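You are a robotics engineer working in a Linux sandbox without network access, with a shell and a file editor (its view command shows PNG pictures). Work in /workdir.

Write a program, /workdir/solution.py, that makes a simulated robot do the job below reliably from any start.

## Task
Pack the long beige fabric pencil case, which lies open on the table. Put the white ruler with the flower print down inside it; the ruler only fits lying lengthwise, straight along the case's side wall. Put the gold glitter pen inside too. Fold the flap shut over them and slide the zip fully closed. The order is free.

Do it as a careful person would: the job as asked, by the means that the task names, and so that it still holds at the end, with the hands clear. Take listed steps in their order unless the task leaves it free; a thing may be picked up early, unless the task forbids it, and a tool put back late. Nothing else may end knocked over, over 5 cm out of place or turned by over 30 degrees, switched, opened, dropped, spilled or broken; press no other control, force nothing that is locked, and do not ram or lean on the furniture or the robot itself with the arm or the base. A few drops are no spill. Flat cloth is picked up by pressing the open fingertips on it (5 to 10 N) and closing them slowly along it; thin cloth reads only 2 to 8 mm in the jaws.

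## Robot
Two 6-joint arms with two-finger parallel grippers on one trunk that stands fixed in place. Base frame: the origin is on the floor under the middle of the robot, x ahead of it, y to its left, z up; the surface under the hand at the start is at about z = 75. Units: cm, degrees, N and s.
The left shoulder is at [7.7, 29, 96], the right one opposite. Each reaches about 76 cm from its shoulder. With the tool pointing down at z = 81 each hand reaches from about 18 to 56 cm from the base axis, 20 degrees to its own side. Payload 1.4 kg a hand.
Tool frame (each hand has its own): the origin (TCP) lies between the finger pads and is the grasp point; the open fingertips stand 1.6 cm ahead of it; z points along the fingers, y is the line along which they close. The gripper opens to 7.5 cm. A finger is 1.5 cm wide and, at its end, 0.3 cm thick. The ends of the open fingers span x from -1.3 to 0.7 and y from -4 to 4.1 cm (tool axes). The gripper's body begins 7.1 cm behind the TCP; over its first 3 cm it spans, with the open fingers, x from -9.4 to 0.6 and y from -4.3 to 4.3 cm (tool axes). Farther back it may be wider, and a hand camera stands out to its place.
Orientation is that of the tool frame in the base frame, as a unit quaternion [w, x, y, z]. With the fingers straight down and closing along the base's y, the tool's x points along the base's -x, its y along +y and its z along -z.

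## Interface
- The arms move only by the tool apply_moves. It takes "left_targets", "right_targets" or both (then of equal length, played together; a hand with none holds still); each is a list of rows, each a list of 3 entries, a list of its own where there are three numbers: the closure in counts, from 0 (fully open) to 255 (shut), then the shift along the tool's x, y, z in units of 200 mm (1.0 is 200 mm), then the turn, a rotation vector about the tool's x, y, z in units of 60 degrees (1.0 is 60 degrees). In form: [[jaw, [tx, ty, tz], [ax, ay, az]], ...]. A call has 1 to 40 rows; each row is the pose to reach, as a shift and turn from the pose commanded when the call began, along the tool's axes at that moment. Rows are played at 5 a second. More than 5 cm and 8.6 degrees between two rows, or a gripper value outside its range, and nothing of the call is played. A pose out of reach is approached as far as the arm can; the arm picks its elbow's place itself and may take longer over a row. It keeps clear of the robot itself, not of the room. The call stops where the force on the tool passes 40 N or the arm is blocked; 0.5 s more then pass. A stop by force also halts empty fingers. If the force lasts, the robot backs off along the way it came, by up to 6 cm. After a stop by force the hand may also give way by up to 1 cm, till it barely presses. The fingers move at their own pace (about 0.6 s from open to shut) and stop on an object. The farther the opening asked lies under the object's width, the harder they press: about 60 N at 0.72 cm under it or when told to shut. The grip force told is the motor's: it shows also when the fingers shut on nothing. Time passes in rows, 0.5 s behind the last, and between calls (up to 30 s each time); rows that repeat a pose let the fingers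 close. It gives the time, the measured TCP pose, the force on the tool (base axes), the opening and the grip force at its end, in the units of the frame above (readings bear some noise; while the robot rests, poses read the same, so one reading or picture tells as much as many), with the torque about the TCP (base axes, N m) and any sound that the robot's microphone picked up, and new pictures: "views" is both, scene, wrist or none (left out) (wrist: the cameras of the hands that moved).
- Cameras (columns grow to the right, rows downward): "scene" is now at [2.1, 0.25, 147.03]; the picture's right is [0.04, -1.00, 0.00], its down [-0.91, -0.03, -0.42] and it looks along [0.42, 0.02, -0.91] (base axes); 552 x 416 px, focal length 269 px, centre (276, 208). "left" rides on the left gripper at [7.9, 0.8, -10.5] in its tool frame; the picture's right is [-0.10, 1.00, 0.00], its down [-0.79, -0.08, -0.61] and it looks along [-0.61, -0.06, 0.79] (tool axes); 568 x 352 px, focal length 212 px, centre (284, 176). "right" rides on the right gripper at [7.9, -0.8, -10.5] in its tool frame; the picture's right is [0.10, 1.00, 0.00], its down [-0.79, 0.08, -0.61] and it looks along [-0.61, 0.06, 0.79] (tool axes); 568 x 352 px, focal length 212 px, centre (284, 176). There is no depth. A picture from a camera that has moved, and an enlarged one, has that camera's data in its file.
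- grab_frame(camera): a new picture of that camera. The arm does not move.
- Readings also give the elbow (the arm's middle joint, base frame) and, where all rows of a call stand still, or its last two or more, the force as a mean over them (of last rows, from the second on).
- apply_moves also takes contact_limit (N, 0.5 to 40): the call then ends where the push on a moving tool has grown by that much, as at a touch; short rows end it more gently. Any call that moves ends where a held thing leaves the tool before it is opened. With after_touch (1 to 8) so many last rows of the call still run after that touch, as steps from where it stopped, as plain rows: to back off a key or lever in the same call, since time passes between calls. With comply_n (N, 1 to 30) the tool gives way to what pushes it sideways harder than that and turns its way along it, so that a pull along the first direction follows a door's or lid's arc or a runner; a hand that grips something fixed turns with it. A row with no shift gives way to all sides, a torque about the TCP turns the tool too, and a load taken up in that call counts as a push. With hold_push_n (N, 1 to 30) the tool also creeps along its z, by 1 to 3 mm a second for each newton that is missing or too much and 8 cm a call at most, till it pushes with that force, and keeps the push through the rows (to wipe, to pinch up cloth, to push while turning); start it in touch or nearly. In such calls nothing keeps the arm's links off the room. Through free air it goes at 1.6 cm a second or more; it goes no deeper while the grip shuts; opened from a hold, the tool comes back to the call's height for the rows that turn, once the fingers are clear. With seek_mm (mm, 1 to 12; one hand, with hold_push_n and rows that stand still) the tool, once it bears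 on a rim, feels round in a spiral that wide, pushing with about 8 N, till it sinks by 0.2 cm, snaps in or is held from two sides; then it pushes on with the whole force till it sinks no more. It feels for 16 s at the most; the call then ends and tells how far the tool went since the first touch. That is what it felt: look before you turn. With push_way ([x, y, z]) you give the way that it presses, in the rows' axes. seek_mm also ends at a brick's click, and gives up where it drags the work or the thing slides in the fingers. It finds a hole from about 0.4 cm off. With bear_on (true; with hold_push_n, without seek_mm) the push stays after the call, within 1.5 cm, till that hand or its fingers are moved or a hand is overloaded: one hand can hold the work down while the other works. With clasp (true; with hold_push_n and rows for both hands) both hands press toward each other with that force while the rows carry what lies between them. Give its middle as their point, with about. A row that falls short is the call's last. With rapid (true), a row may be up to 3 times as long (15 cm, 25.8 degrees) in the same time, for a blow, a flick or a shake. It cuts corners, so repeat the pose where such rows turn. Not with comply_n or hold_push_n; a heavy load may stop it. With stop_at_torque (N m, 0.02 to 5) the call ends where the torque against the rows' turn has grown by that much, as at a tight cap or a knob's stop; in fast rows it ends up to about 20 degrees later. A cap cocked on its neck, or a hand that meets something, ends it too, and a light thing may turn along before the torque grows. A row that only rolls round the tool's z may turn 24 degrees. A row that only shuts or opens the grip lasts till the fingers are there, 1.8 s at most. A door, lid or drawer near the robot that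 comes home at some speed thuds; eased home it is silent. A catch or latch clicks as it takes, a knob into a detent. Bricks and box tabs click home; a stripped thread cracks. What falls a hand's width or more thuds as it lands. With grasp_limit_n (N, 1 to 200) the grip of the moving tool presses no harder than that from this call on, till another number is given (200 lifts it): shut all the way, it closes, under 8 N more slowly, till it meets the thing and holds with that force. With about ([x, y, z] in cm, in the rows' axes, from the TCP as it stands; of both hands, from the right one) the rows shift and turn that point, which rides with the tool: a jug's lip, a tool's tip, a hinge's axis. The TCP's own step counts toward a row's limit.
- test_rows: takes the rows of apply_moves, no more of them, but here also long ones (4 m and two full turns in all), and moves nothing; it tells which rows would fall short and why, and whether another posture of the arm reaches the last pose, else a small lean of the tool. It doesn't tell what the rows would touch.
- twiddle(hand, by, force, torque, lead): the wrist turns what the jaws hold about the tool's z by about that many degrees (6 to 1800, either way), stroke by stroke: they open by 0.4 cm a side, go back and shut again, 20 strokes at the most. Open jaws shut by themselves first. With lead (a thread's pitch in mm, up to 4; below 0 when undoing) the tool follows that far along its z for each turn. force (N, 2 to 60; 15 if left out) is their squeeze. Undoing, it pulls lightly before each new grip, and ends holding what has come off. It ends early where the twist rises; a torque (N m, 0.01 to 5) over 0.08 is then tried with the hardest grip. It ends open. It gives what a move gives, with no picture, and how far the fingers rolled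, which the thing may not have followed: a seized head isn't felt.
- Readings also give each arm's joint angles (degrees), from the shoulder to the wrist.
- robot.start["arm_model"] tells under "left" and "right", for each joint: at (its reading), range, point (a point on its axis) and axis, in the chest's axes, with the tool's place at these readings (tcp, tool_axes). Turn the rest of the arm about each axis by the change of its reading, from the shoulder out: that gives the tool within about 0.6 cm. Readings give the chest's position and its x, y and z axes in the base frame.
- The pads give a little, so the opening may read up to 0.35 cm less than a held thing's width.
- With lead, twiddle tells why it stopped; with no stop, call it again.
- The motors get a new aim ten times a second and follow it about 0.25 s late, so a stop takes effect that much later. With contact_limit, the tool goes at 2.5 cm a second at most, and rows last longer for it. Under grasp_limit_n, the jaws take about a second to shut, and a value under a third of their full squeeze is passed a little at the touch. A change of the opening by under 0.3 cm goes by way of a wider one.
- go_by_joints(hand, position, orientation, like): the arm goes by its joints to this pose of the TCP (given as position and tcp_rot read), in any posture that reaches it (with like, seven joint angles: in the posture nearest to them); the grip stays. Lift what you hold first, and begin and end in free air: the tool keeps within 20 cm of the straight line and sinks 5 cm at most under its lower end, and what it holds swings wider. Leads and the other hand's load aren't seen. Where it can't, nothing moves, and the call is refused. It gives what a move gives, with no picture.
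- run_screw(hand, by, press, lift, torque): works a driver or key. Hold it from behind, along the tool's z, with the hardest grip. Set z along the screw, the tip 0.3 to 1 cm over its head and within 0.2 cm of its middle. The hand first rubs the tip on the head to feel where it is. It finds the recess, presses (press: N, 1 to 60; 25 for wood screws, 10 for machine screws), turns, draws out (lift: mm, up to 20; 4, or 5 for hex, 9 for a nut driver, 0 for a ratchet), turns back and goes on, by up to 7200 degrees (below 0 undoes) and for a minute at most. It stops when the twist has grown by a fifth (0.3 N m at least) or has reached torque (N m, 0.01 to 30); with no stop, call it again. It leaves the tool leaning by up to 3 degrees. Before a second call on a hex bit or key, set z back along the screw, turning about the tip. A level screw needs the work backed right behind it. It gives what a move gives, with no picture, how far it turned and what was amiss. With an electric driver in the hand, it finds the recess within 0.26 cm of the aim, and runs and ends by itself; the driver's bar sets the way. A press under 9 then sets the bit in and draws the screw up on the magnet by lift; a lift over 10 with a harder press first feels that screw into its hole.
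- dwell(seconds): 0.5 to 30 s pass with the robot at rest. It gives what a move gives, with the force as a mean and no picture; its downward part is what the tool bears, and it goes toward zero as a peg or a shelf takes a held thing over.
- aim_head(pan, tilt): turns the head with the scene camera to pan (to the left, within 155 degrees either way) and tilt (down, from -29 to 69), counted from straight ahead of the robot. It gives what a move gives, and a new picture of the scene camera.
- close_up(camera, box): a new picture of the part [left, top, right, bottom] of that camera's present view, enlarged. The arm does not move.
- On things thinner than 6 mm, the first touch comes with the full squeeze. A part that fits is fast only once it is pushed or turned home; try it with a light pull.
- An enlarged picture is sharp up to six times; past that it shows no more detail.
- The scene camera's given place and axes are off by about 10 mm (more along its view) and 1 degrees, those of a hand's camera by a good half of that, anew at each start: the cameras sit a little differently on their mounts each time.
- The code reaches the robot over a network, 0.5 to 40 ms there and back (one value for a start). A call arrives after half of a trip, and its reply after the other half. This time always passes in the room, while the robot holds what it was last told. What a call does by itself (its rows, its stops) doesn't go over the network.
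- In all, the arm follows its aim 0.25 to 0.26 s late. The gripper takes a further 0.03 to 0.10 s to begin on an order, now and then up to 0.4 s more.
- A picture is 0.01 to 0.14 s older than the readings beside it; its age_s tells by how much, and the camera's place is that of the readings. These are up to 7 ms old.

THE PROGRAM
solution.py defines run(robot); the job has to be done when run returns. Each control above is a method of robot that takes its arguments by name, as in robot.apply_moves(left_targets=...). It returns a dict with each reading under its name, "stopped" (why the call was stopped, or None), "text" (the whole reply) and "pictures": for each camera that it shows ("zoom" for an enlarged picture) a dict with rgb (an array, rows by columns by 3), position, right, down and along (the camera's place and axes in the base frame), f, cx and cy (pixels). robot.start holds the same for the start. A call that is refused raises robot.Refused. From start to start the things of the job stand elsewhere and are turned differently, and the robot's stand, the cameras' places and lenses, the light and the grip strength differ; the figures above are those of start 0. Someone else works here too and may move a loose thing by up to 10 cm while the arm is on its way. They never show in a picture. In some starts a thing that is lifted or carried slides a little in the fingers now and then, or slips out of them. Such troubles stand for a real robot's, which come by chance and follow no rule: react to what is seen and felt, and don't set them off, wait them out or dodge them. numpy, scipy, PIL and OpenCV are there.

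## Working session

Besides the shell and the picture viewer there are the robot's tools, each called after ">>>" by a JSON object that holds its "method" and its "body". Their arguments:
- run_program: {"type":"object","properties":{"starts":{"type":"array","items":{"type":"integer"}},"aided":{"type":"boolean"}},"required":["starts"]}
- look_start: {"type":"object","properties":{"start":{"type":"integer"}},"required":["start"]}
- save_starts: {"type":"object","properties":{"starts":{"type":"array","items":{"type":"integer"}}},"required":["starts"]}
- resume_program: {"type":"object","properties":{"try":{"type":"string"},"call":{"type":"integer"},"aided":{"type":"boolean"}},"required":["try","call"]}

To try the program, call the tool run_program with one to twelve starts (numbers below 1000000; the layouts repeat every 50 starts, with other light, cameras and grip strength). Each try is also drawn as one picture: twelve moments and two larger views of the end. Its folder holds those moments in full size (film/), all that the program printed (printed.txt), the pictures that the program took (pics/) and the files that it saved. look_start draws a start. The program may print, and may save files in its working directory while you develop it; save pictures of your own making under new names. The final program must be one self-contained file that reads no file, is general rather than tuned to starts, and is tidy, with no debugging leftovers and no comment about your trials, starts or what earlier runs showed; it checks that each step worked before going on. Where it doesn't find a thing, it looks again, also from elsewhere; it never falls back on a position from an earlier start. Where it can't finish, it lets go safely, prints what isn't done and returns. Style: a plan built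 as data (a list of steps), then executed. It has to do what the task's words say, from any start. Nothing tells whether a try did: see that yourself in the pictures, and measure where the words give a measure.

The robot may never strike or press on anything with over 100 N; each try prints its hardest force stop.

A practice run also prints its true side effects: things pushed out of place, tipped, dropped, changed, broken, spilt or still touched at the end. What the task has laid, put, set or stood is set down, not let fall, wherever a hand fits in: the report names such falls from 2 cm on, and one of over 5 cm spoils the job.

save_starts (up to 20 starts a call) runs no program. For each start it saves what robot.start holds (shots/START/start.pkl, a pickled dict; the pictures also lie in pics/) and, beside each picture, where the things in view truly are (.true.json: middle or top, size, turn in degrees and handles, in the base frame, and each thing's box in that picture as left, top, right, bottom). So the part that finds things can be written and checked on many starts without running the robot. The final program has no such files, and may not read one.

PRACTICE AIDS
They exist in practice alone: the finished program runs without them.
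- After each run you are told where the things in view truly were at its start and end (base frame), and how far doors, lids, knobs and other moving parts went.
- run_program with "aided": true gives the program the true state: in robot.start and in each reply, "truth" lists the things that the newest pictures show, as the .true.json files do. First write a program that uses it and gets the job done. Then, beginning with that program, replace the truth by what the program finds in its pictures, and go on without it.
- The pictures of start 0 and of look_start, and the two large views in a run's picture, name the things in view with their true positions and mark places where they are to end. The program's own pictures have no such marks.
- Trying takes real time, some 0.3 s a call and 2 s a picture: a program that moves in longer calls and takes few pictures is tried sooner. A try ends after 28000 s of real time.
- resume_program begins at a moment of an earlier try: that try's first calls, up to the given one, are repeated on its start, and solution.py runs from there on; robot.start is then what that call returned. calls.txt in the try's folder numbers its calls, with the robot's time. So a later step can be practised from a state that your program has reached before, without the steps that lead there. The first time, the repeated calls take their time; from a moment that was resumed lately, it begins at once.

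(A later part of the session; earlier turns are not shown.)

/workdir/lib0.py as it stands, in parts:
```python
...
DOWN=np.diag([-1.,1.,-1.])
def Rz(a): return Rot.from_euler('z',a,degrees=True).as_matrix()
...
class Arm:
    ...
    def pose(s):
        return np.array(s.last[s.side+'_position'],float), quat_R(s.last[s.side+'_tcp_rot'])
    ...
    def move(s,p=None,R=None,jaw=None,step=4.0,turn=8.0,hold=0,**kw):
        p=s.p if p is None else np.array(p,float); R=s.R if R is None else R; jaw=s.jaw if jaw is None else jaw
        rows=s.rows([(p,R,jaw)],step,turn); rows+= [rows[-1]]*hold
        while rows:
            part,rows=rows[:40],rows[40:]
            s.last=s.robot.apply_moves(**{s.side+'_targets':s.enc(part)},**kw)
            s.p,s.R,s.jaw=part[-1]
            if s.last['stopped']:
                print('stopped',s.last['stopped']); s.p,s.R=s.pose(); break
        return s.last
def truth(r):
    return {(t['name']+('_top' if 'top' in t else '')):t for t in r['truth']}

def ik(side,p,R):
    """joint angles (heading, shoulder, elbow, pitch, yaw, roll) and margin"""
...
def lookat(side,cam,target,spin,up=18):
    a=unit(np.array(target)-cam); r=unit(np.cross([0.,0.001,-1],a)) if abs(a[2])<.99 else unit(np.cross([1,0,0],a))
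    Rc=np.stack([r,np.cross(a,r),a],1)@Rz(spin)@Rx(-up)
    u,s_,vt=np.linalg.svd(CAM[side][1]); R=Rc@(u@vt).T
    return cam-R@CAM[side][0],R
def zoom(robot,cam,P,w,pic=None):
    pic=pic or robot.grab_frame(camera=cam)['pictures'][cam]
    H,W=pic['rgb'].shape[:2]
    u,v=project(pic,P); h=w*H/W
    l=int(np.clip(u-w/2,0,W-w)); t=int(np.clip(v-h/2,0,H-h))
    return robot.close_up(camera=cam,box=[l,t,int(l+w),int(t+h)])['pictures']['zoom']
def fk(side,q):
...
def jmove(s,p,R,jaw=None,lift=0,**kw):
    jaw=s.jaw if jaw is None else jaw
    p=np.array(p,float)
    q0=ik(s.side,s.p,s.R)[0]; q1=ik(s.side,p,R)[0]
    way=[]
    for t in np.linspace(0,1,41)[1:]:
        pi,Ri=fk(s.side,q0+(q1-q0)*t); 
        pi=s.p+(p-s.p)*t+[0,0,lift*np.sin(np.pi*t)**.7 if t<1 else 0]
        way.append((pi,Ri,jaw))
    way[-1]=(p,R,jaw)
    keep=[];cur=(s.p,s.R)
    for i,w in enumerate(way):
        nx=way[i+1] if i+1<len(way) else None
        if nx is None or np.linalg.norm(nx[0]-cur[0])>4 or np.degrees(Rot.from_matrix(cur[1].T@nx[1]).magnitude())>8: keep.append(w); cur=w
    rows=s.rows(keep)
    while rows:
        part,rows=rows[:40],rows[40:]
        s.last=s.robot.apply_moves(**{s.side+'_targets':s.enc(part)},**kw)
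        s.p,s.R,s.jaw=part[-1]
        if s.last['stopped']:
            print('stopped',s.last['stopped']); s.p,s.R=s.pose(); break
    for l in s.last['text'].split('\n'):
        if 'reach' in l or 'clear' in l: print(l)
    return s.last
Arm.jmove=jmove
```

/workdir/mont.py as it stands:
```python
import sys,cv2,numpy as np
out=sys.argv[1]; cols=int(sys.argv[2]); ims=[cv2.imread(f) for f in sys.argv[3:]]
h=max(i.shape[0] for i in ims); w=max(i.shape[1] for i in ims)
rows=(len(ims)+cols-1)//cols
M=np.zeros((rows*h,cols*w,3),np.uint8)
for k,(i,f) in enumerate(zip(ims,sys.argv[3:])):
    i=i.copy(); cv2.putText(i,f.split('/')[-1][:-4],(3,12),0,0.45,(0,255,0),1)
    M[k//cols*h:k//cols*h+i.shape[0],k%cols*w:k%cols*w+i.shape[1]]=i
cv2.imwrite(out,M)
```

View /workdir/m.png

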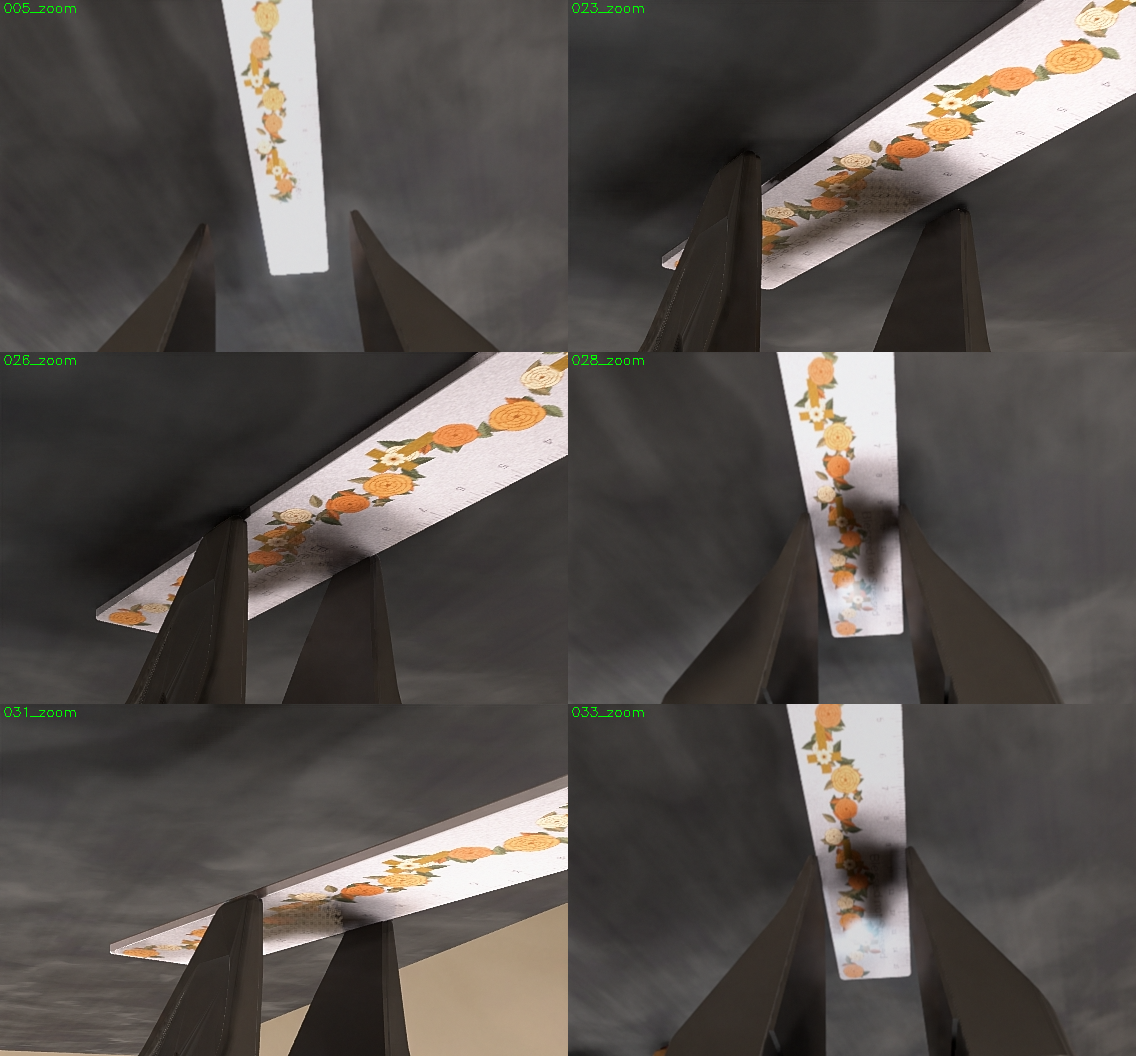

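```bash
cd /workdir; cat >> lib0.py <<'E'
def show(a,tag=''):
    r=a.last; p,R=a.pose(); s=a.side
    print(tag,s[0],'t',r['t'],'at',p.round(2),'err',(p-a.p).round(2),'dq',(ik(s,p,R)[0]-ik(s,a.p,a.R)[0]).round(2),'F',r[s+'_ft_force'],'gap',r[s+'_finger_gap'],r[s+'_finger_force'],(r['stopped'] or '')[:60])
def extra(r):
    for l in r['text'].split('\n'):
        if not l.startswith(('left_','right_','t:','chest','head')) and 'allow a turn' not in l: print('   >>',l)
def settle(a,p,R=None,n=3,tol=.06):
    R=a.R if R is None else R; p=np.array(p,float)
    qt=ik(a.side,p,R)[0]; D=np.array([.35,.45,.45,.15,.15,.15])
    for i in range(n):
        pm,Rm=a.pose(); e=qt-ik(a.side,pm,Rm)[0]
        if np.linalg.norm(pm-p)<tol and i: break
        qc=ik(a.side,a.p,a.R)[0]
        q=np.where(abs(e)>.06,qt+D*np.sign(e),qc) if i==0 else np.where(abs(e)>.06,np.where(np.sign(qc-qt+e)==np.sign(e),qc+e,qt+D*np.sign(e)),qc)
        a.move(*fk(a.side,q),step=1.5)
    return np.round(a.pose()[0]-p,2)
def state(robot):
    T=truth(robot.grab_frame(camera='scene'))
    print('   TRUE',*[f"{n[-5:]}:{T[n].get('now','')} {T[n]['centre']} {T[n].get('yaw','')} {T[n].get('tilt','')} {T[n].get('foot_top_z','')}|" for n in ['pencil case','pencil case flap','pencil case zip','floral ruler','glitter pen'] if n in T])
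    return T
E
cat > ex4.py <<'E'
def run(robot):
    L,Rr=Arm(robot,'left'),Arm(robot,'right')
    c=np.array([33.3,1.5,75.]);Rc=Rz(-76)
    R=Rz(-76)@DOWN
    W=lambda x,y,z: c+Rc@[x,y,z+1.6]
    p,RR=lookat('right',W(24,0,9),W(0,0,2),180,22); print(ik('right',p,RR))
    Rr.jmove(p,RR)
    L.jmove(W(0,-5.5,8),R,255); show(L)
    print(settle(L,W(0,-5.5,4.3),R)); show(L)
    for y in [-4.5,-3.5,-2.5,-1.5,-.9]:
        print(settle(L,W(0,y,4.3),R,n=2)); show(L)
        if y in(-3.5,-1.5): zoom(robot,'right',W(0,0,2),110); state(robot)
    L.move(W(0,-.9,3.6),hold=1); show(L)
    L.move(W(0,-.9,7)); state(robot)
    robot.dwell(seconds=3); state(robot)
    L.move(W(-7.4,0,7),jaw=200)
    print(settle(L,W(-7.4,0,5.5),R)); zoom(robot,'left',W(-7.4,0,3),110)
    print(settle(L,W(-7.4,0,4.2),R)); show(L)
    L.move(jaw=255,hold=4,grasp_limit_n=20); show(L)
    zoom(robot,'left',W(-7.4,0,3),110)
    for x in [-6,-4]:
        L.move(W(x,0,4.1),step=.5); show(L); state(robot)
    L.move(W(-4,0,3.2),step=.5); show(L); state(robot)
    for x in [-2,0]:
        L.move(W(x,0,3.2),step=.5); show(L); state(robot)
    zoom(robot,'right',W(0,0,2),110)
E
cat lib0.py ex4.py > solution.py
```

```text
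(no output)
```

>>> {"method": "run_program", "body": {"starts": [0], "aided": true}}

```text
start 0: the program ran to its end; ended at 64 s after 50 calls; force stops 0; side effects: none; picture: runs/008_start0/film.png
truly, at the start (base frame, cm): floral ruler middle [36.7, 27.3, 75.1], turned -14.0 degrees; pencil case top [33.3, 1.5, 75.3], turned -76.0 degrees; glitter pen middle [46.1, -27.7, 75.6], turned 6.0 degrees; pencil case flap middle [30.2, 0.7, 78.9], turned to 110.0 degrees (shut 0.0, open 110.0); pencil case zip middle [31.5, 8.9, 79.5], slid to 16.0 (shut 0.0, open 16.0); key ring middle [35.6, -9.4, 76.9], turned to -0.2 degrees (shut -5.0, open 110.0); pencil case middle [33.3, 1.5, 77.0], turned -76.0 degrees; zebra bookmark middle [58.3, -17.2, 76.5], turned -90.0 degrees; bird bookmark middle [60.2, -11.6, 76.5], turned -90.0 degrees; wrapped craft mat middle [58.1, -28.9, 75.1], turned -91.0 degrees; wrapped notebook middle [62.4, -15.1, 75.8], turned -90.0 degrees; tape dispenser middle [66.0, 11.5, 78.6], turned -4.0 degrees; pencil middle [64.2, -23.4, 75.4], turned -180.0 degrees; bear sticky note pack middle [57.6, -38.0, 75.2], turned -90.0 degrees; glue tape roller middle [64.8, -28.3, 75.7], turned -90.0 degrees; heart corner bookmark middle [68.1, -18.6, 76.6], turned -90.0 degrees
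truly, at the end (base frame, cm): floral ruler middle [36.7, 27.3, 75.1], turned -14.0 degrees; pencil case top [33.3, 1.5, 75.3], turned -76.0 degrees; glitter pen middle [46.1, -27.7, 75.6], turned 6.0 degrees; pencil case flap middle [30.2, 0.7, 78.9], turned to 110.0 degrees (shut 0.0, open 110.0); pencil case zip middle [31.5, 8.9, 79.5], slid to 16.0 (shut 0.0, open 16.0); key ring middle [35.6, -9.4, 76.9], turned to -0.2 degrees (shut -5.0, open 110.0); pencil case middle [33.3, 1.5, 77.0], turned -76.0 degrees; zebra bookmark middle [58.3, -17.2, 76.5], turned -90.0 degrees; bird bookmark middle [60.2, -11.6, 76.5], turned -90.0 degrees; wrapped notebook middle [62.4, -15.1, 75.8], turned -90.0 degrees; pencil middle [64.2, -23.4, 75.4], turned -180.0 degrees; heart corner bookmark middle [68.1, -18.6, 76.6], turned -90.0 degrees; metal feather bookmark middle [69.6, -12.4, 76.6], turned -90.0 degrees; tape dispenser middle [66.0, 11.5, 78.6], turned -4.0 degrees; bear sticky note pack middle [57.6, -38.0, 75.2], turned -90.0 degrees; highlighter cap middle [74.2, -10.6, 75.6], turned -90.0 degrees
truly, parts that move: pencil case flap turns from 0 (shut) to 110 (open) degrees: 110 at the start, 110 to 110 on the way, 110 at the end; pencil case zip slides from 0 (shut) to 160 (open) mm: 160 at the start, 160 to 160 on the way, 160 at the end; key ring turns from -5 (shut) to 110 (open) degrees: -0.2 at the start, -0.2 to -0.2 on the way, -0.2 at the end
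 [33.3, 1.5, 77.0] -76.0 0 [75.0, 79.0]|  flap:110.0 [30.2, 0.7, 78.9]   | e zip:16.0 [31.5, 8.9, 79.5]   | ruler: [36.7, 27.3, 75.1] -14.0 0 [75.0, 75.2]| r pen: [46.1, -27.7, 75.6] 6.0 0 [75.0, 76.3]|
   TRUE  case: [33.3, 1.5, 77.0] -76.0 0 [75.0, 79.0]|  flap:110.0 [30.2, 0.7, 78.9]   | e zip:16.0 [31.5, 8.9, 79.5]   | ruler: [36.7, 27.3, 75.1] -14.0 0 [75.0, 75.2]| r pen: [46.1, -27.7, 75.6] 6.0 0 [75.0, 76.3]|
[-7.63  6.72  2.06]
[-8.41  6.97  1.73]
 l t 52.2 at [23.1  15.65 82.53] err [-2.38 -0.14 14.55] dq [  2.34 -27.89   6.34  18.28  -6.18  14.7 ] F [-0.3, -0.5, 0.8] gap 1.6 0.0 
 l t 54.3 at [23.1  15.65 82.52] err [-2.38 -0.14 14.54] dq [  2.34 -27.87   6.35  18.26  -6.18  14.7 ] F [-2.4, 1.4, 0.9] gap 0.0 8.6 
 l t 59.7 at [28.6  11.52 91.32] err [-3.25  4.2  10.62] dq [  5.41 -21.85  12.51   6.08  -5.04  11.73] F [-3.7, 1.6, -0.5] gap 0.0 7.5 
   TRUE  case: [33.3, 1.5, 77.0] -76.0 0 [75.0, 79.0]|  flap:110.0 [30.2, 0.7, 78.9]   | e zip:16.0 [31.5, 8.9, 79.5]   | ruler: [36.7, 27.3, 75.1] -14.0 0 [75.0, 75.2]| r pen: [46.1, -27.7, 75.6] 6.0 0 [75.0, 76.3]|
 l t 60.7 at [28.71 11.38 91.32] err [-3.62  6.   10.62] dq [  6.65 -26.14  21.06   1.87  -4.59  10.6 ] F [-1.0, 1.6, 0.2] gap 0.0 8.0 
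   TRUE  case: [33.3, 1.5, 77.0] -76.0 0 [75.0, 79.0]|  flap:110.0 [30.2, 0.7, 78.9]   | e zip:16.0 [31.5, 8.9, 79.5]   | ruler: [36.7, 27.3, 75.1] -14.0 0 [75.0, 75.2]| r pen: [46.1, -27.7, 75.6] 6.0 0 [75.0, 76.3]|
 l t 61.7 at [28.92 11.12 90.73] err [-3.41  5.74 10.93] dq [  6.55 -26.6   20.95   1.71  -4.6   10.72] F [0.1, -0.1, 2.8] gap 0.0 8.3 
   TRUE  case: [33.3, 1.5, 77.0] -76.0 0 [75.0, 79.0]|  flap:110.0 [30.2, 0.7, 78.9]   | e zip:16.0 [31.5, 8.9, 79.5]   | ruler: [36.7, 27.3, 75.1] -14.0 0 [75.0, 75.2]| r pen: [46.1, -27.7, 75.6] 6.0 0 [75.0, 76.3]|
 l t 63.1 at [29.77 10.2  90.34] err [-3.05  6.76 10.54] dq [  7.49 -29.02  27.91  -2.56  -4.16   9.8 ] F [-6.2, 6.7, -0.7] gap 0.0 8.1 
   TRUE  case: [33.3, 1.5, 77.0] -76.0 0 [75.0, 79.0]|  flap:110.0 [30.2, 0.7, 78.9]   | e zip:16.0 [31.5, 8.9, 79.5]   | ruler: [36.7, 27.3, 75.1] -14.0 0 [75.0, 75.2]| r pen: [46.1, -27.7, 75.6] 6.0 0 [75.0, 76.3]|
 l t 64.0 at [29.94  9.82 90.11] err [-3.36  8.32 10.31] dq [  8.26 -37.39  45.52 -11.91  -3.67   9.06] F [0.0, 0.2, -0.7] gap 0.0 8.0 
   TRUE  case: [33.3, 1.5, 77.0] -76.0 0 [75.0, 79.0]|  flap:110.0 [30.2, 0.7, 78.9]   | e zip:16.0 [31.5, 8.9, 79.5]   | ruler: [36.7, 27.3, 75.1] -14.0 0 [75.0, 75.2]| r pen: [46.1, -27.7, 75.6] 6.0 0 [75.0, 76.3]|
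```

```bash
cd /workdir; head -c 1500 runs/008_start0/printed.txt; python3 mont.py m.png 3 runs/008_start0/film/0[1-3]*
```

```text
(array([ 16.09731419,  24.02912099, 111.83678996,  40.80666572,
        57.86832041,  80.44444924]), np.float64(30.131679594556935))
left hand out of reach, approached as far as the arm can: row 10 (row 10: the arm would meet the other arm; short by 1.3 cm and 5.0 degrees)
 l t 7.1 at [28.15  1.1  85.9 ] err [0.19 0.93 1.3 ] dq [ 1.45 -2.45  0.81  1.25  0.26  4.34] F [-0.8, 1.4, 0.6] gap 0.0 43.0 
[0.19 0.92 5.  ]
 l t 9.3 at [28.15  1.09 85.9 ] err [ 2.11  0.93 15.15] dq [  4.84 -17.53  -9.02  24.83   0.49  13.03] F [-1.0, 1.6, 1.2] gap 0.0 42.7 
[-3.44  3.66  2.52]
 l t 13.6 at [25.49  4.07 83.42] err [ 1.27  0.03 14.91] dq [  3.54 -21.19  -6.86  26.4    0.34  14.49] F [0.5, 0.3, 1.6] gap 0.0 42.7 
[-2.9   3.18  3.01]
 l t 18.7 at [27.    3.83 83.91] err [ 1.88  0.25 15.88] dq [  4.38 -21.69  -7.3   26.89   0.51  14.37] F [1.3, -1.2, 1.1] gap 0.0 42.8 
   TRUE  case: [33.3, 1.5, 77.0] -76.0 0 [75.0, 79.0]|  flap:110.0 [30.2, 0.7, 78.9]   | e zip:16.0 [31.5, 8.9, 79.5]   | ruler: [36.7, 27.3, 75.1] -14.0 0 [75.0, 75.2]| r pen: [46.1, -27.7, 75.6] 6.0 0 [75.0, 76.3]|
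[-3.67  3.5   2.55]
 l t 23.9 at [27.2   4.4  83.45] err [ 1.62  0.43 15.86] dq [  4.28 -22.52  -5.98  26.4    0.33  14.57] F [0.5, -0.4, 2.2] gap 0.0 43.3 
[-3.82  3.36  2.42]
 l t 28.9 at [28.02  4.5  83.32] err [ 1.55  0.6  15.88] dq [  4.19 -22.92  -4.91  25.34   0.4   14.39] F [0.2, 1.0, 2.1] gap 0.0 43.0 
   TRUE  case: [33.3, 1.5, 77.0] -76.0 0 [75.0, 79.0]|  flap:110.0 [30.2, 0.7, 78.9]   | e zip:16.0 [31
```

View /workdir/m.png

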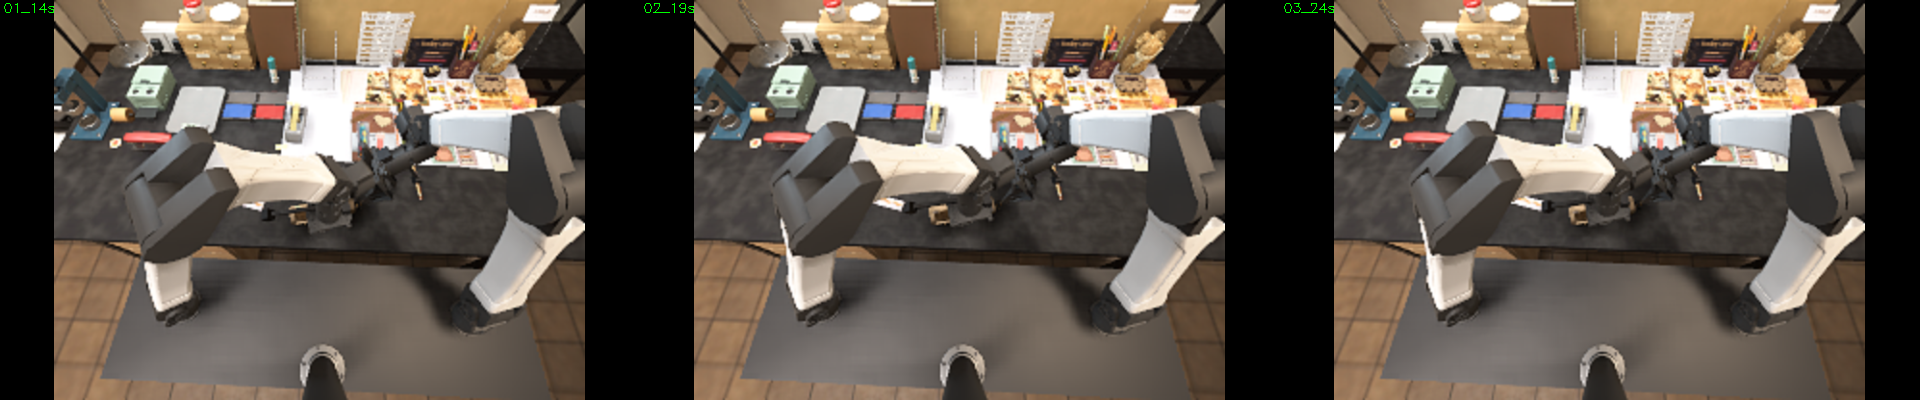

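```bash
cd /workdir; python3 - <<'E'
s=open('lib0.py').read()
s=s.replace("if s.last['stopped']:\n","if s.last['stopped'] or 'out of reach' in s.last['text']:\n").replace("print('stopped',s.last['stopped']);","extra(s.last);").replace("""    for l in s.last['text'].split('\\n'):
        if 'reach' in l or 'clear' in l: print(l)
""","")
open('lib0.py','w').write(s)
s=open('ex4.py').read()
s=s.replace("W(24,0,9)","W(33,0,10)").replace("W(0,0,2),110","W(0,0,2),96").replace("    Rr.jmove(p,RR)\n","    Rr.jmove(p,RR)\n    print(robot.test_rows(left_targets=[[0,[0,0,.1],[0,0,0]],[0,[0,-2,.1],[0,0,0]]]))\n    print(robot.test_rows(left_targets=[[0,[0,0,0],[0,0,0]]]))\n")
open('ex4.py','w').write(s)
E
cat lib0.py ex4.py > solution.py
```

```text
(no output)
```

>>> {"method": "run_program", "body": {"starts": [0], "aided": true}}

```text
start 0: the program ran to its end; ended at 37 s after 52 calls; force stops 0; side effects: pencil case tipped; pencil case was pushed out of place; pencil case flap is still touched; pencil case zip is still touched; picture: runs/009_start0/film.png
truly, at the start (base frame, cm): floral ruler middle [36.7, 27.3, 75.1], turned -14.0 degrees; pencil case top [33.3, 1.5, 75.3], turned -76.0 degrees; glitter pen middle [46.1, -27.7, 75.6], turned 6.0 degrees; pencil case flap middle [30.2, 0.7, 78.9], turned to 110.0 degrees (shut 0.0, open 110.0); pencil case zip middle [31.5, 8.9, 79.5], slid to 16.0 (shut 0.0, open 16.0); key ring middle [35.6, -9.4, 76.9], turned to -0.2 degrees (shut -5.0, open 110.0); pencil case middle [33.3, 1.5, 77.0], turned -76.0 degrees; zebra bookmark middle [58.3, -17.2, 76.5], turned -90.0 degrees; bird bookmark middle [60.2, -11.6, 76.5], turned -90.0 degrees; wrapped craft mat middle [58.1, -28.9, 75.1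], turned -91.0 degrees; wrapped notebook middle [62.4, -15.1, 75.8], turned -90.0 degrees; tape dispenser middle [66.0, 11.5, 78.6], turned -4.0 degrees; pencil middle [64.2, -23.4, 75.4], turned -180.0 degrees; bear sticky note pack middle [57.6, -38.0, 75.2], turned -90.0 degrees; glue tape roller middle [64.8, -28.3, 75.7], turned -90.0 degrees; heart corner bookmark middle [68.1, -18.6, 76.6], turned -90.0 degrees
truly, at the end (base frame, cm): floral ruler middle [36.7, 27.3, 75.1], turned -14.0 degrees; glitter pen middle [46.1, -27.7, 75.6], turned 6.0 degrees; pencil case flap middle [35.1, -4.9, 78.0], turned to 29.1 degrees (shut 0.0, open 110.0); pencil case zip middle [34.1, 2.6, 79.5], slid to 16.0 (shut 0.0, open 16.0); pencil case middle [37.7, -4.3, 77.9], turned -76.0 degrees; key ring middle [40.3, -15.0, 77.5], turned to -2.5 degrees (shut -5.0, open 110.0); zebra bookmark middle [58.3, -17.2, 76.5], turned -90.0 degrees; bird bookmark middle [60.2, -11.6, 76.5], turned -90.0 degrees; wrapped notebook middle [62.4, -15.1, 75.8], turned -90.0 degrees; pencil middle [64.2, -23.4, 75.4], turned -180.0 degrees; bear sticky note pack middle [57.6, -38.0, 75.2], turned -90.0 degrees; glue tape roller middle [64.8, -28.3, 75.7], turned -90.0 degrees; heart corner bookmark middle [68.1, -18.6, 76.6], turned -90.0 degrees; tape dispenser middle [66.0, 11.5, 78.6], turned -4.0 degrees; metal feather bookmark middle [69.6, -12.4, 76.6], turned -90.0 degrees; correction tape roller middle [70.2, -28.3, 75.7], turned -90.0 degrees
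truly, parts that move: pencil case flap turns from 0 (shut) to 110 (open) degrees: 110 at the start, 28.5 to 110 on the way, 29.1 at the end; pencil case zip slides from 0 (shut) to 160 (open) mm: 160 at the start, 160 to 160 on the way, 160 at the end; key ring turns from -5 (shut) to 110 (open) degrees: -0.2 at the start, -2.5 to -0.2 on the way, -2.5 at the end
 45.9 
   TRUE  case: [36.4, 2.1, 77.0] -77.0 0 [75.0, 79.0]|  flap:110.0 [33.3, 1.4, 78.9]   | e zip:16.0 [34.8, 9.5, 79.5]   | ruler: [36.7, 27.3, 75.1] -14.0 0 [75.0, 75.2]| r pen: [46.1, -27.7, 75.6] 6.0 0 [75.0, 76.3]|
   TRUE  case: [36.4, 2.1, 77.0] -77.0 0 [75.0, 79.0]|  flap:110.0 [33.3, 1.4, 78.9]   | e zip:16.0 [34.8, 9.5, 79.5]   | ruler: [36.7, 27.3, 75.1] -14.0 0 [75.0, 75.2]| r pen: [46.1, -27.7, 75.6] 6.0 0 [75.0, 76.3]|
[ 0.08 -0.16  0.05]
[ 0.21 -0.    0.05]
 l t 28.5 at [31.72  8.68 80.85] err [-0.09  0.05  0.1 ] dq [-0.07 -0.43  0.42 -0.16  0.06  0.  ] F [-0.3, -1.0, 0.3] gap 1.62 0.0 
 l t 30.6 at [31.91  8.56 81.25] err [ 0.1  -0.07  0.5 ] dq [-0.14 -0.94  0.13  0.1   0.34 -0.01] F [-2.0, -0.4, 2.2] gap 0.25 27.8 
 l t 31.9 at [31.83  7.7  80.89] err [-0.02  0.38  0.19] dq [ 0.31 -0.76  0.78 -0.05  0.16 -0.38] F [-3.3, 4.3, -0.1] gap 0.27 28.6 
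   TRUE  case: [36.4, 1.3, 77.7] -76.0 32 [74.7, 80.6]|  flap:45.5 [33.6, 0.6, 78.6]   | e zip:16.0 [33.4, 8.4, 79.8]   | ruler: [36.7, 27.3, 75.1] -14.0 0 [75.0, 75.2]| r pen: [46.1, -27.7, 75.6] 6.0 0 [75.0, 76.3]|
 l t 33.4 at [32.28  5.66 80.94] err [-0.05  0.28  0.24] dq [ 0.15 -0.74  0.64  0.06  0.16 -0.22] F [-3.9, 4.4, 0.2] gap 0.27 27.7 
   TRUE  case: [36.8, -0.8, 77.7] -76.0 31 [74.7, 80.6]|  flap:46.5 [34.0, -1.4, 78.6]   | e zip:16.0 [33.8, 6.3, 79.8]   | ruler: [36.7, 27.3, 75.1] -14.0 0 [75.0, 75.2]| r pen: [46.1, -27.7, 75.6] 6.0 0 [75.0, 76.3]|
 l t 34.4 at [32.23  5.54 80.41] err [-0.1   0.16  0.61] dq [ 0.1  -0.79 -0.2   1.26 -0.11 -0.08] F [-3.9, 2.5, 3.5] gap 0.27 27.7 
   TRUE  case: [36.5, -1.0, 77.9] -77.0 49 [74.8, 81.0]|  flap:28.5 [33.9, -1.6, 78.1]   | e zip:16.0 [33.0, 6.0, 79.6]   | ruler: [36.7, 27.3, 75.1] -14.0 0 [75.0, 75.2]| r pen: [46.1, -27.7, 75.6] 6.0 0 [75.0, 76.3]|
 l t 35.8 at [32.68  4.03 80.36] err [-0.14  0.59  0.56] dq [ 0.29 -1.19  0.78  0.88  0.31 -0.27] F [-3.6, 6.0, 2.1] gap 0.27 28.1 
   TRUE  case: [37.1, -2.4, 77.9] -76.0 50 [74.8, 81.0]|  flap:29.1 [34.5, -3.0, 78.0]   | e zip:16.0 [33.5, 4.6, 79.5]   | ruler: [36.7, 27.3, 75.1] -14.0 0 [75.0, 75.2]| r pen: [46.1, -27.7, 75.6] 6.0 0 [75.0, 76.3]|
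 l t 37.2 at [33.25  2.05 80.36] err [-0.05  0.55  0.56] dq [ 0.22 -1.08  0.66  0.82  0.55 -0.2 ] F [-3.7, 5.5, 1.1] gap 0.27 28.5 
   TRUE  case: [37.7, -4.3, 77.9] -76.0 51 [74.8, 81.0]|  flap:29.1 [35.1, -4.9, 78.0]   | e zip:16.0 [34.1, 2.6, 79.5]   | ruler: [36.7, 27.3, 75.1] -14.0 0 [75.0, 75.2]| r pen: [46.1, -27.7, 75.6] 6.0 0 [75.0, 76.3]|
```

```bash
cd /workdir; head -c 2600 runs/009_start0/printed.txt | cut -c1-420; python3 mont.py m.png 3 $(ls runs/009_start0/pics/*zoom.png)
```

```text
(array([  0.37426114,  31.57503058,  98.79755139,  72.29876281,
        57.81633843, 110.64136955]), np.float64(7.358630446962138))
{'stopped': None, 'text': 'left hand would fall short: row 2 (row 2: joint 4 at its end (1 is at the shoulder); short by 23.0 cm and 0.0 degrees; no clear posture reaches the last pose from here)', 'left hand would fall short': 'row 2 (row 2: joint 4 at its end (1 is at the shoulder); short by 23.0 cm and 0.0 degrees; no clear posture reaches the last pose from here)', 'truth': [{'name': 'floral ruler', 'centre': [36
```

View /workdir/m.png

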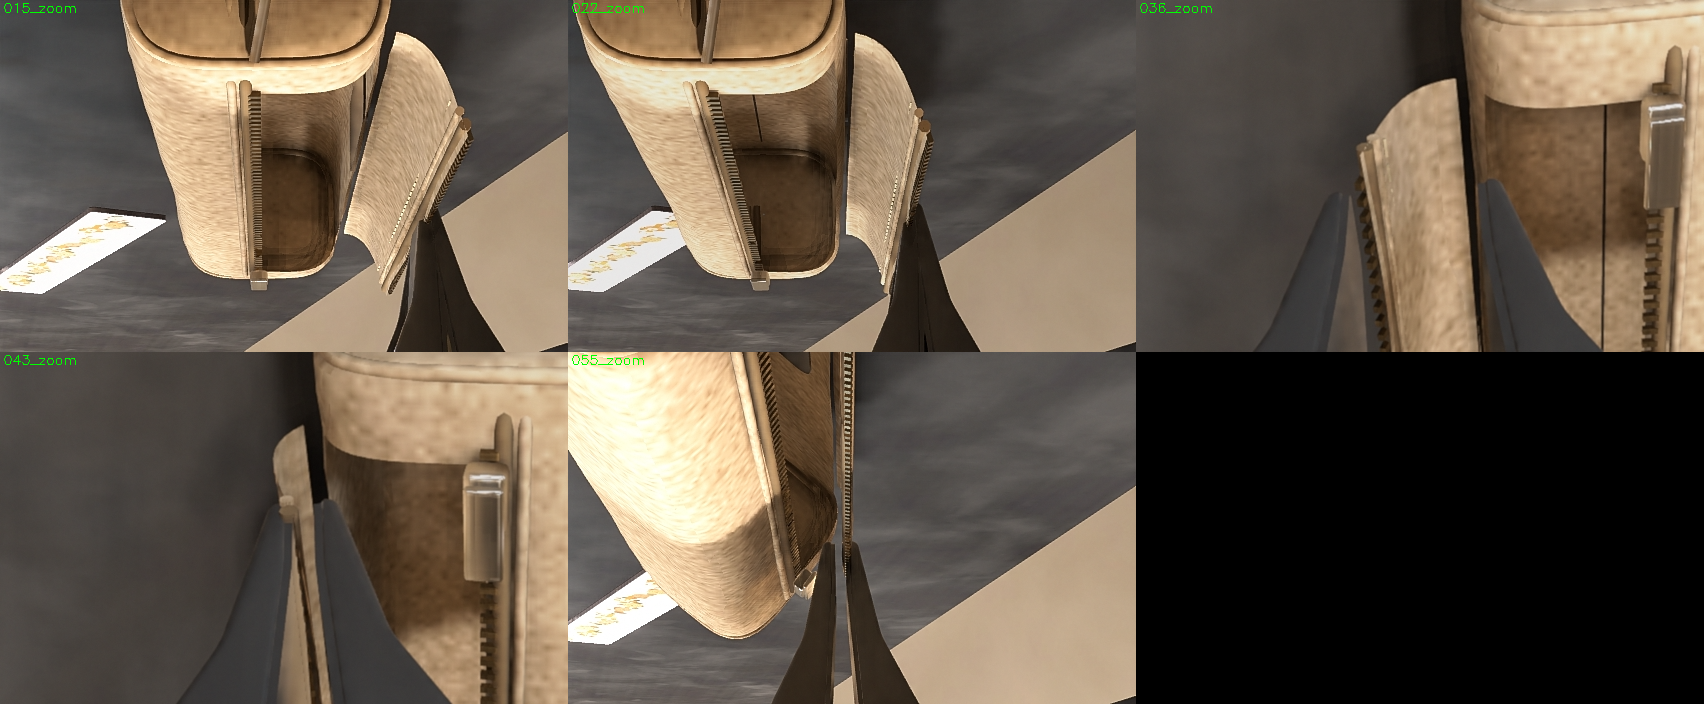

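```bash
cd /workdir; grep -v "^{" runs/009_start0/printed.txt | head -12 | cut -c1-200; sed -n 3p runs/009_start0/printed.txt | cut -c1-200
python3 - <<'E'
s=open('lib0.py').read()
s=s.replace("def state(robot):","def state(robot,names=('pencil case','pencil case flap','pencil case zip')):").replace("['pencil case','pencil case flap','pencil case zip','floral ruler','glitter pen']","names").replace("T=truth(robot.grab_frame(camera='scene'))","T=truth(robot.test_rows(left_targets=[[0,[0,0,0],[0,0,0]]]))")
open('lib0.py','w').write(s)
E
cat > ex4.py <<'E'
def run(robot):
    L,Rr=Arm(robot,'left'),Arm(robot,'right')
    c=np.array([33.3,1.5,75.]);Rc=Rz(-76)
    R=Rz(-76)@DOWN
    W=lambda x,y,z: c+Rc@[x,y,z+1.6]
    p,RR=lookat('right',W(33,0,10),W(0,0,2),180,22)
    Rr.jmove(p,RR)
    Z=lambda:zoom(robot,'right',W(0,0,2),96)
    L.jmove(W(0,-.9,8),R,0)
    settle(L,W(0,-.9,7),R); L.move(W(0,-.9,1.2),step=1); show(L); Z()
    for j in [40,60,80]:
        L.move(L.p+Rc@[0,.3,0],jaw=j,hold=2,grasp_limit_n=10); show(L); state(robot)
    Z()
    L.move(jaw=255,hold=3,grasp_limit_n=10); show(L); state(robot); Z()
    L.move(jaw=50,hold=2); state(robot)
    L.move(W(0,0,7.5)); L.move(jaw=255,hold=2)
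    settle(L,W(0,-1.1,6.5),R)
    L.move(W(0,-1.1,3.3),step=.5,hold=1); show(L); Z(); state(robot)
    L.move(W(0,-.9,7)); T=state(robot)
    c=np.array(T['pencil case']['centre'])-[0,0,2]; Rc=Rz(T['pencil case']['yaw']); R=Rc@DOWN
    L.move(W(-7.4,0,7),R,jaw=200)
    print(settle(L,W(-7.4,0,5.5),R))
    L.move(W(-7.4,0,3.4),step=.5,hold=1); show(L); z=L.pose()[0][2]-76.6
    print(settle(L,W(-7.4,0,z+.15),R)); show(L)
    L.move(jaw=255,hold=4,grasp_limit_n=30); show(L)
    zoom(robot,'left',W(-7.4,0,3),110); Z()
    L.move(W(-6,0,z+.15),step=.5); show(L); state(robot)
    L.move(W(-6,0,z-1),step=.5); show(L); state(robot)
    for x in [-4,0,4,9]:
        L.move(W(x,0,z-1),step=.5); show(L); state(robot)
    Z()
E
cat lib0.py ex4.py > solution.py
```

```text
(array([  0.37426114,  31.57503058,  98.79755139,  72.29876281,
        57.81633843, 110.64136955]), np.float64(7.358630446962138))
 l t 7.2 at [27.84  0.39 84.94] err [-0.12  0.22  0.34] dq [ 0.03 -0.83  0.54  0.21  0.14  0.52] F [-3.8, 5.7, 0.3] gap 0.0 46.1 
[-0.    0.02  0.06]
 l t 9.8 at [27.96  0.19 80.96] err [-0.32  0.34 -0.47] dq [-0.04  0.47  0.55 -0.02 -0.08  0.44] F [-0.7, 1.7, -2.0] gap 0.0 45.7 
[ 0.12 -0.   -0.01]
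 l t 11.3 at [29.05  0.41 80.89] err [-0.2  -0.05  0.23] dq [-0.22 -0.75  0.64 -0.3  -0.12  0.22] F [-3.6, 4.3, 0.5] gap 0.0 46.0 
[-0.14 -0.09  0.03]
 l t 12.8 at [29.76  0.56 80.93] err [-0.09  0.11  0.35] dq [ 0.11 -0.75  0.4   0.2  -0.18  0.35] F [-3.6, 5.1, 0.2] gap 0.0 45.6 
   TRUE  case: [33.8, 1.6, 77.0] -77.0 0 [75.0, 79.0]|  flap:110.0 [30.7, 0.9, 78.9]   | e zip:16.0 [32.1, 9.0, 79.5]   | ruler: [36.7, 27.3, 75.1] -14.0 0 [75.0, 75.2]| r pen: [46.1, -27.7, 75.6] 6.0
[-0.    0.02  0.05]
 l t 14.3 at [30.87  0.92 80.95] err [-0.37 -0.03  0.4 ] dq [-0.26 -0.77  0.34  0.52 -0.51 -0.11] F [-3.8, 4.7, 1.2] gap 0.0 45.8 
{'stopped': None, 'text': 'left hand would fall short: row 2 (row 2: joint 4 at its end (1 is at the shoulder); short by 23.0 cm and 0.0 degrees; no clear posture reaches the last pose from here)', 'l
```

>>> {"method": "run_program", "body": {"starts": [0], "aided": true}}

```text
start 0: the program ran to its end; ended at 50 s after 60 calls; force stops 0; side effects: pencil case zip is still touched; picture: runs/010_start0/film.png
truly, at the start (base frame, cm): floral ruler middle [36.7, 27.3, 75.1], turned -14.0 degrees; pencil case top [33.3, 1.5, 75.3], turned -76.0 degrees; glitter pen middle [46.1, -27.7, 75.6], turned 6.0 degrees; pencil case flap middle [30.2, 0.7, 78.9], turned to 110.0 degrees (shut 0.0, open 110.0); pencil case zip middle [31.5, 8.9, 79.5], slid to 16.0 (shut 0.0, open 16.0); key ring middle [35.6, -9.4, 76.9], turned to -0.2 degrees (shut -5.0, open 110.0); pencil case middle [33.3, 1.5, 77.0], turned -76.0 degrees; zebra bookmark middle [58.3, -17.2, 76.5], turned -90.0 degrees; bird bookmark middle [60.2, -11.6, 76.5], turned -90.0 degrees; wrapped craft mat middle [58.1, -28.9, 75.1], turned -91.0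 degrees; wrapped notebook middle [62.4, -15.1, 75.8], turned -90.0 degrees; tape dispenser middle [66.0, 11.5, 78.6], turned -4.0 degrees; pencil middle [64.2, -23.4, 75.4], turned -180.0 degrees; bear sticky note pack middle [57.6, -38.0, 75.2], turned -90.0 degrees; glue tape roller middle [64.8, -28.3, 75.7], turned -90.0 degrees; heart corner bookmark middle [68.1, -18.6, 76.6], turned -90.0 degrees
truly, at the end (base frame, cm): floral ruler middle [36.7, 27.3, 75.1], turned -14.0 degrees; pencil case top [33.3, 0.3, 75.3], turned -76.0 degrees; glitter pen middle [46.1, -27.7, 75.6], turned 6.0 degrees; pencil case flap middle [32.1, 0.1, 78.7], turned to -0.0 degrees (shut 0.0, open 110.0); pencil case zip middle [34.5, -4.6, 79.5], slid to 3.3 (shut 0.0, open 16.0); pencil case middle [33.3, 0.3, 77.0], turned -76.0 degrees; key ring middle [35.5, -10.5, 76.8], turned to -1.2 degrees (shut -5.0, open 110.0); zebra bookmark middle [58.3, -17.2, 76.5], turned -90.0 degrees; bird bookmark middle [60.2, -11.6, 76.5], turned -90.0 degrees; wrapped notebook middle [62.4, -15.1, 75.8], turned -90.0 degrees; pencil middle [64.2, -23.4, 75.4], turned -180.0 degrees; bear sticky note pack middle [57.6, -38.0, 75.2], turned -90.0 degrees; glue tape roller middle [64.8, -28.3, 75.7], turned -90.0 degrees; heart corner bookmark middle [68.1, -18.6, 76.6], turned -90.0 degrees; metal feather bookmark middle [69.6, -12.4, 76.6], turned -90.0 degrees; tape dispenser middle [66.0, 11.5, 78.6], turned -4.0 degrees
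truly, parts that move: pencil case flap turns from 0 (shut) to 110 (open) degrees: 110 at the start, -0 to 110 on the way, -0 at the end; pencil case zip slides from 0 (shut) to 160 (open) mm: 160 at the start, 33 to 160 on the way, 33 at the end; key ring turns from -5 (shut) to 110 (open) degrees: -0.2 at the start, -1.2 to -0.2 on the way, -1.2 at the end
:19.6 [31.6, 1.1, 79.0]   | e zip:16.0 [31.3, 8.8, 79.5]   |
 l t 29.3 at [32.43  0.91 80.82] err [ 0.2  -0.32  0.92] dq [ 0.03 -1.02 -0.67  0.73 -0.24  0.03] F [0.7, 0.2, 3.6] gap 0.01 0.0 
   TRUE  case: [33.1, 1.5, 77.0] -76.0 0 [75.0, 79.0]|  flap:-0.0 [31.9, 1.2, 78.7]   | e zip:16.0 [31.3, 8.8, 79.5]   |
   TRUE  case: [33.1, 1.5, 77.0] -76.0 0 [75.0, 79.0]|  flap:-0.0 [31.9, 1.2, 78.7]   | e zip:16.0 [31.3, 8.8, 79.5]   |
[-0.06 -0.04 -0.04]
 l t 35.4 at [31.55  8.46 80.73] err [ 0.24 -0.22  0.73] dq [-0.   -0.71 -0.9   1.1   0.07  0.17] F [1.1, -0.7, 4.3] gap 1.61 0.1 
[ 0.07 -0.   -0.02]
 l t 37.7 at [31.38  8.68 80.86] err [0.08 0.   0.06] dq [ 0.19 -0.53  0.56 -0.67 -0.25 -0.37] F [-0.4, 0.4, 0.3] gap 1.61 0.1 
 l t 39.6 at [31.35  8.68 80.9 ] err [0.05 0.   0.1 ] dq [ 0.11 -0.51  0.45 -0.45 -0.15 -0.29] F [-0.6, 0.3, 0.6] gap 0.44 30.8 
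 l t 41.0 at [31.51  7.6  81.  ] err [-0.14  0.28  0.12] dq [ 0.2  -1.04  1.34 -0.69 -0.15 -0.38] F [-2.9, 4.2, 0.3] gap 0.44 30.3 
   TRUE  case: [33.2, 0.4, 77.1] -76.0 0 [75.1, 79.1]|  flap:-0.0 [32.0, 0.1, 78.8]   | e zip:16.0 [31.5, 7.8, 79.5]   |
 l t 42.1 at [31.5   7.54 80.85] err [-0.15  0.22  1.12] dq [ 0.08 -2.03  0.37  1.39 -0.06 -0.26] F [-3.0, 3.7, 5.2] gap 0.44 30.4 
   TRUE  case: [33.2, 0.4, 77.0] -76.0 0 [75.0, 79.0]|  flap:-0.0 [32.0, 0.1, 78.7]   | e zip:16.0 [31.5, 7.8, 79.4]   |
 l t 43.7 at [31.89  6.04 80.87] err [-0.24  0.66  1.14] dq [ 0.34 -1.87  0.39  2.16  0.16 -0.27] F [-3.3, 4.7, 6.2] gap 0.44 31.0 
   TRUE  case: [33.2, 0.4, 77.0] -76.0 0 [75.0, 79.0]|  flap:-0.0 [32.0, 0.1, 78.7]   | e zip:14.48 [31.9, 6.3, 79.4]   |
 l t 45.8 at [32.81  2.18 80.92] err [-0.29  0.68  1.19] dq [ 0.22 -1.83  0.5   2.15  0.21 -0.15] F [-3.9, 4.4, 4.4] gap 0.44 30.6 
   TRUE  case: [33.2, 0.4, 77.0] -76.0 0 [75.0, 79.0]|  flap:-0.0 [32.1, 0.1, 78.7]   | e zip:10.54 [32.8, 2.4, 79.5]   |
 l t 48.0 at [33.75 -1.64 80.97] err [-0.32  0.74  1.24] dq [ 0.18 -1.86  0.73  2.1   0.26 -0.1 ] F [-4.6, 6.2, 4.4] gap 0.44 31.3 
   TRUE  case: [33.3, 0.4, 77.0] -76.0 0 [75.0, 79.0]|  flap:-0.0 [32.1, 0.1, 78.7]   | e zip:6.65 [33.7, -1.4, 79.5]   |
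   >> left hand out of reach, approached as far as the arm can: row 8 (row 8: the arm would meet the other arm; short by 0.3 cm and 0.0 degrees)
 l t 50.2 at [34.56 -4.88 81.04] err [0. 0. 0.] dq [0. 0. 0. 0. 0. 0.] F [-4.8, 7.0, 3.8] gap 0.44 31.1 
   TRUE  case: [33.3, 0.3, 77.0] -76.0 0 [75.0, 79.0]|  flap:-0.0 [32.1, 0.1, 78.7]   | e zip:3.3 [34.5, -4.6, 79.5]   |
```

```bash
cd /workdir; head -12 runs/010_start0/printed.txt | cut -c1-190; python3 mont.py m.png 3 $(ls runs/010_start0/pics/*zoom.png | sed -n '1,6p')
```

```text
 l t 11.1 at [32.59  1.04 78.41] err [ 0.16 -0.24  0.61] dq [-0.08 -0.92 -0.03  0.07  0.   -0.3 ] F [0.0, -0.2, 1.4] gap 7.5 0.0 
 l t 12.3 at [32.59  1.28 78.06] err [-0.13 -0.07  0.26] dq [-0.22 -0.63  0.44 -0.11 -0.01 -0.06] F [-2.1, 1.9, 1.0] gap 6.3 0.0 
   TRUE  case: [33.1, 1.5, 77.0] -77.0 0 [75.0, 79.0]|  flap:110.0 [30.0, 0.7, 78.9]   | e zip:16.0 [31.4, 8.8, 79.5]   |
 l t 14.0 at [32.93  1.38 78.11] err [-0.08 -0.05  0.31] dq [-0.06 -0.76  0.53 -0.2  -0.1   0.27] F [-1.5, 1.5, 0.5] gap 5.79 0.0 
   TRUE  case: [33.2, 1.5, 77.0] -76.0 0 [75.0, 79.0]|  flap:94.8 [30.3, 0.8, 79.1]   | e zip:16.0 [31.4, 8.9, 79.5]   |
 l t 15.2 at [33.16  1.43 78.06] err [-0.14 -0.07  0.26] dq [-0.21 -0.84  0.81 -0.49  0.03  0.25] F [-1.8, 1.5, 0.5] gap 5.19 0.8 
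   TRUE  case: [33.1, 1.5, 77.0] -76.0 0 [75.0, 79.0]|  flap:64.3 [30.8, 0.9, 79.3]   | e zip:16.0 [31.3, 8.8, 79.5]   |
 l t 17.0 at [33.21  1.4  78.11] err [-0.09 -0.1   0.31] dq [-0.17 -0.58  0.22  0.05 -0.01  0.21] F [-3.7, 3.1, 0.6] gap 4.72 12.5 
   TRUE  case: [33.1, 1.5, 77.0] -76.0 0 [75.0, 79.0]|  flap:19.6 [31.6, 1.1, 79.0]   | e zip:16.0 [31.3, 8.8, 79.5]   |
   TRUE  case: [33.1, 1.5, 77.0] -76.0 0 [75.0, 79.0]|  flap:19.6 [31.6, 1.1, 79.0]   | e zip:16.0 [31.3, 8.8, 79.5]   |
 l t 29.3 at [32.43  0.91 80.82] err [ 0.2  -0.32  0.92] dq [ 0.03 -1.02 -0.67  0.73 -0.24  0.03] F [0.7, 0.2, 3.6] gap 0.01 0.0 
   TRUE  case: [33.1, 1.5, 77.0] -76.0 0 [75.0, 79.0]|  flap:-0.0 [31.9, 1.2, 78.7]   | e zip:16.0 [31.3, 8.8, 79.5]   |
```

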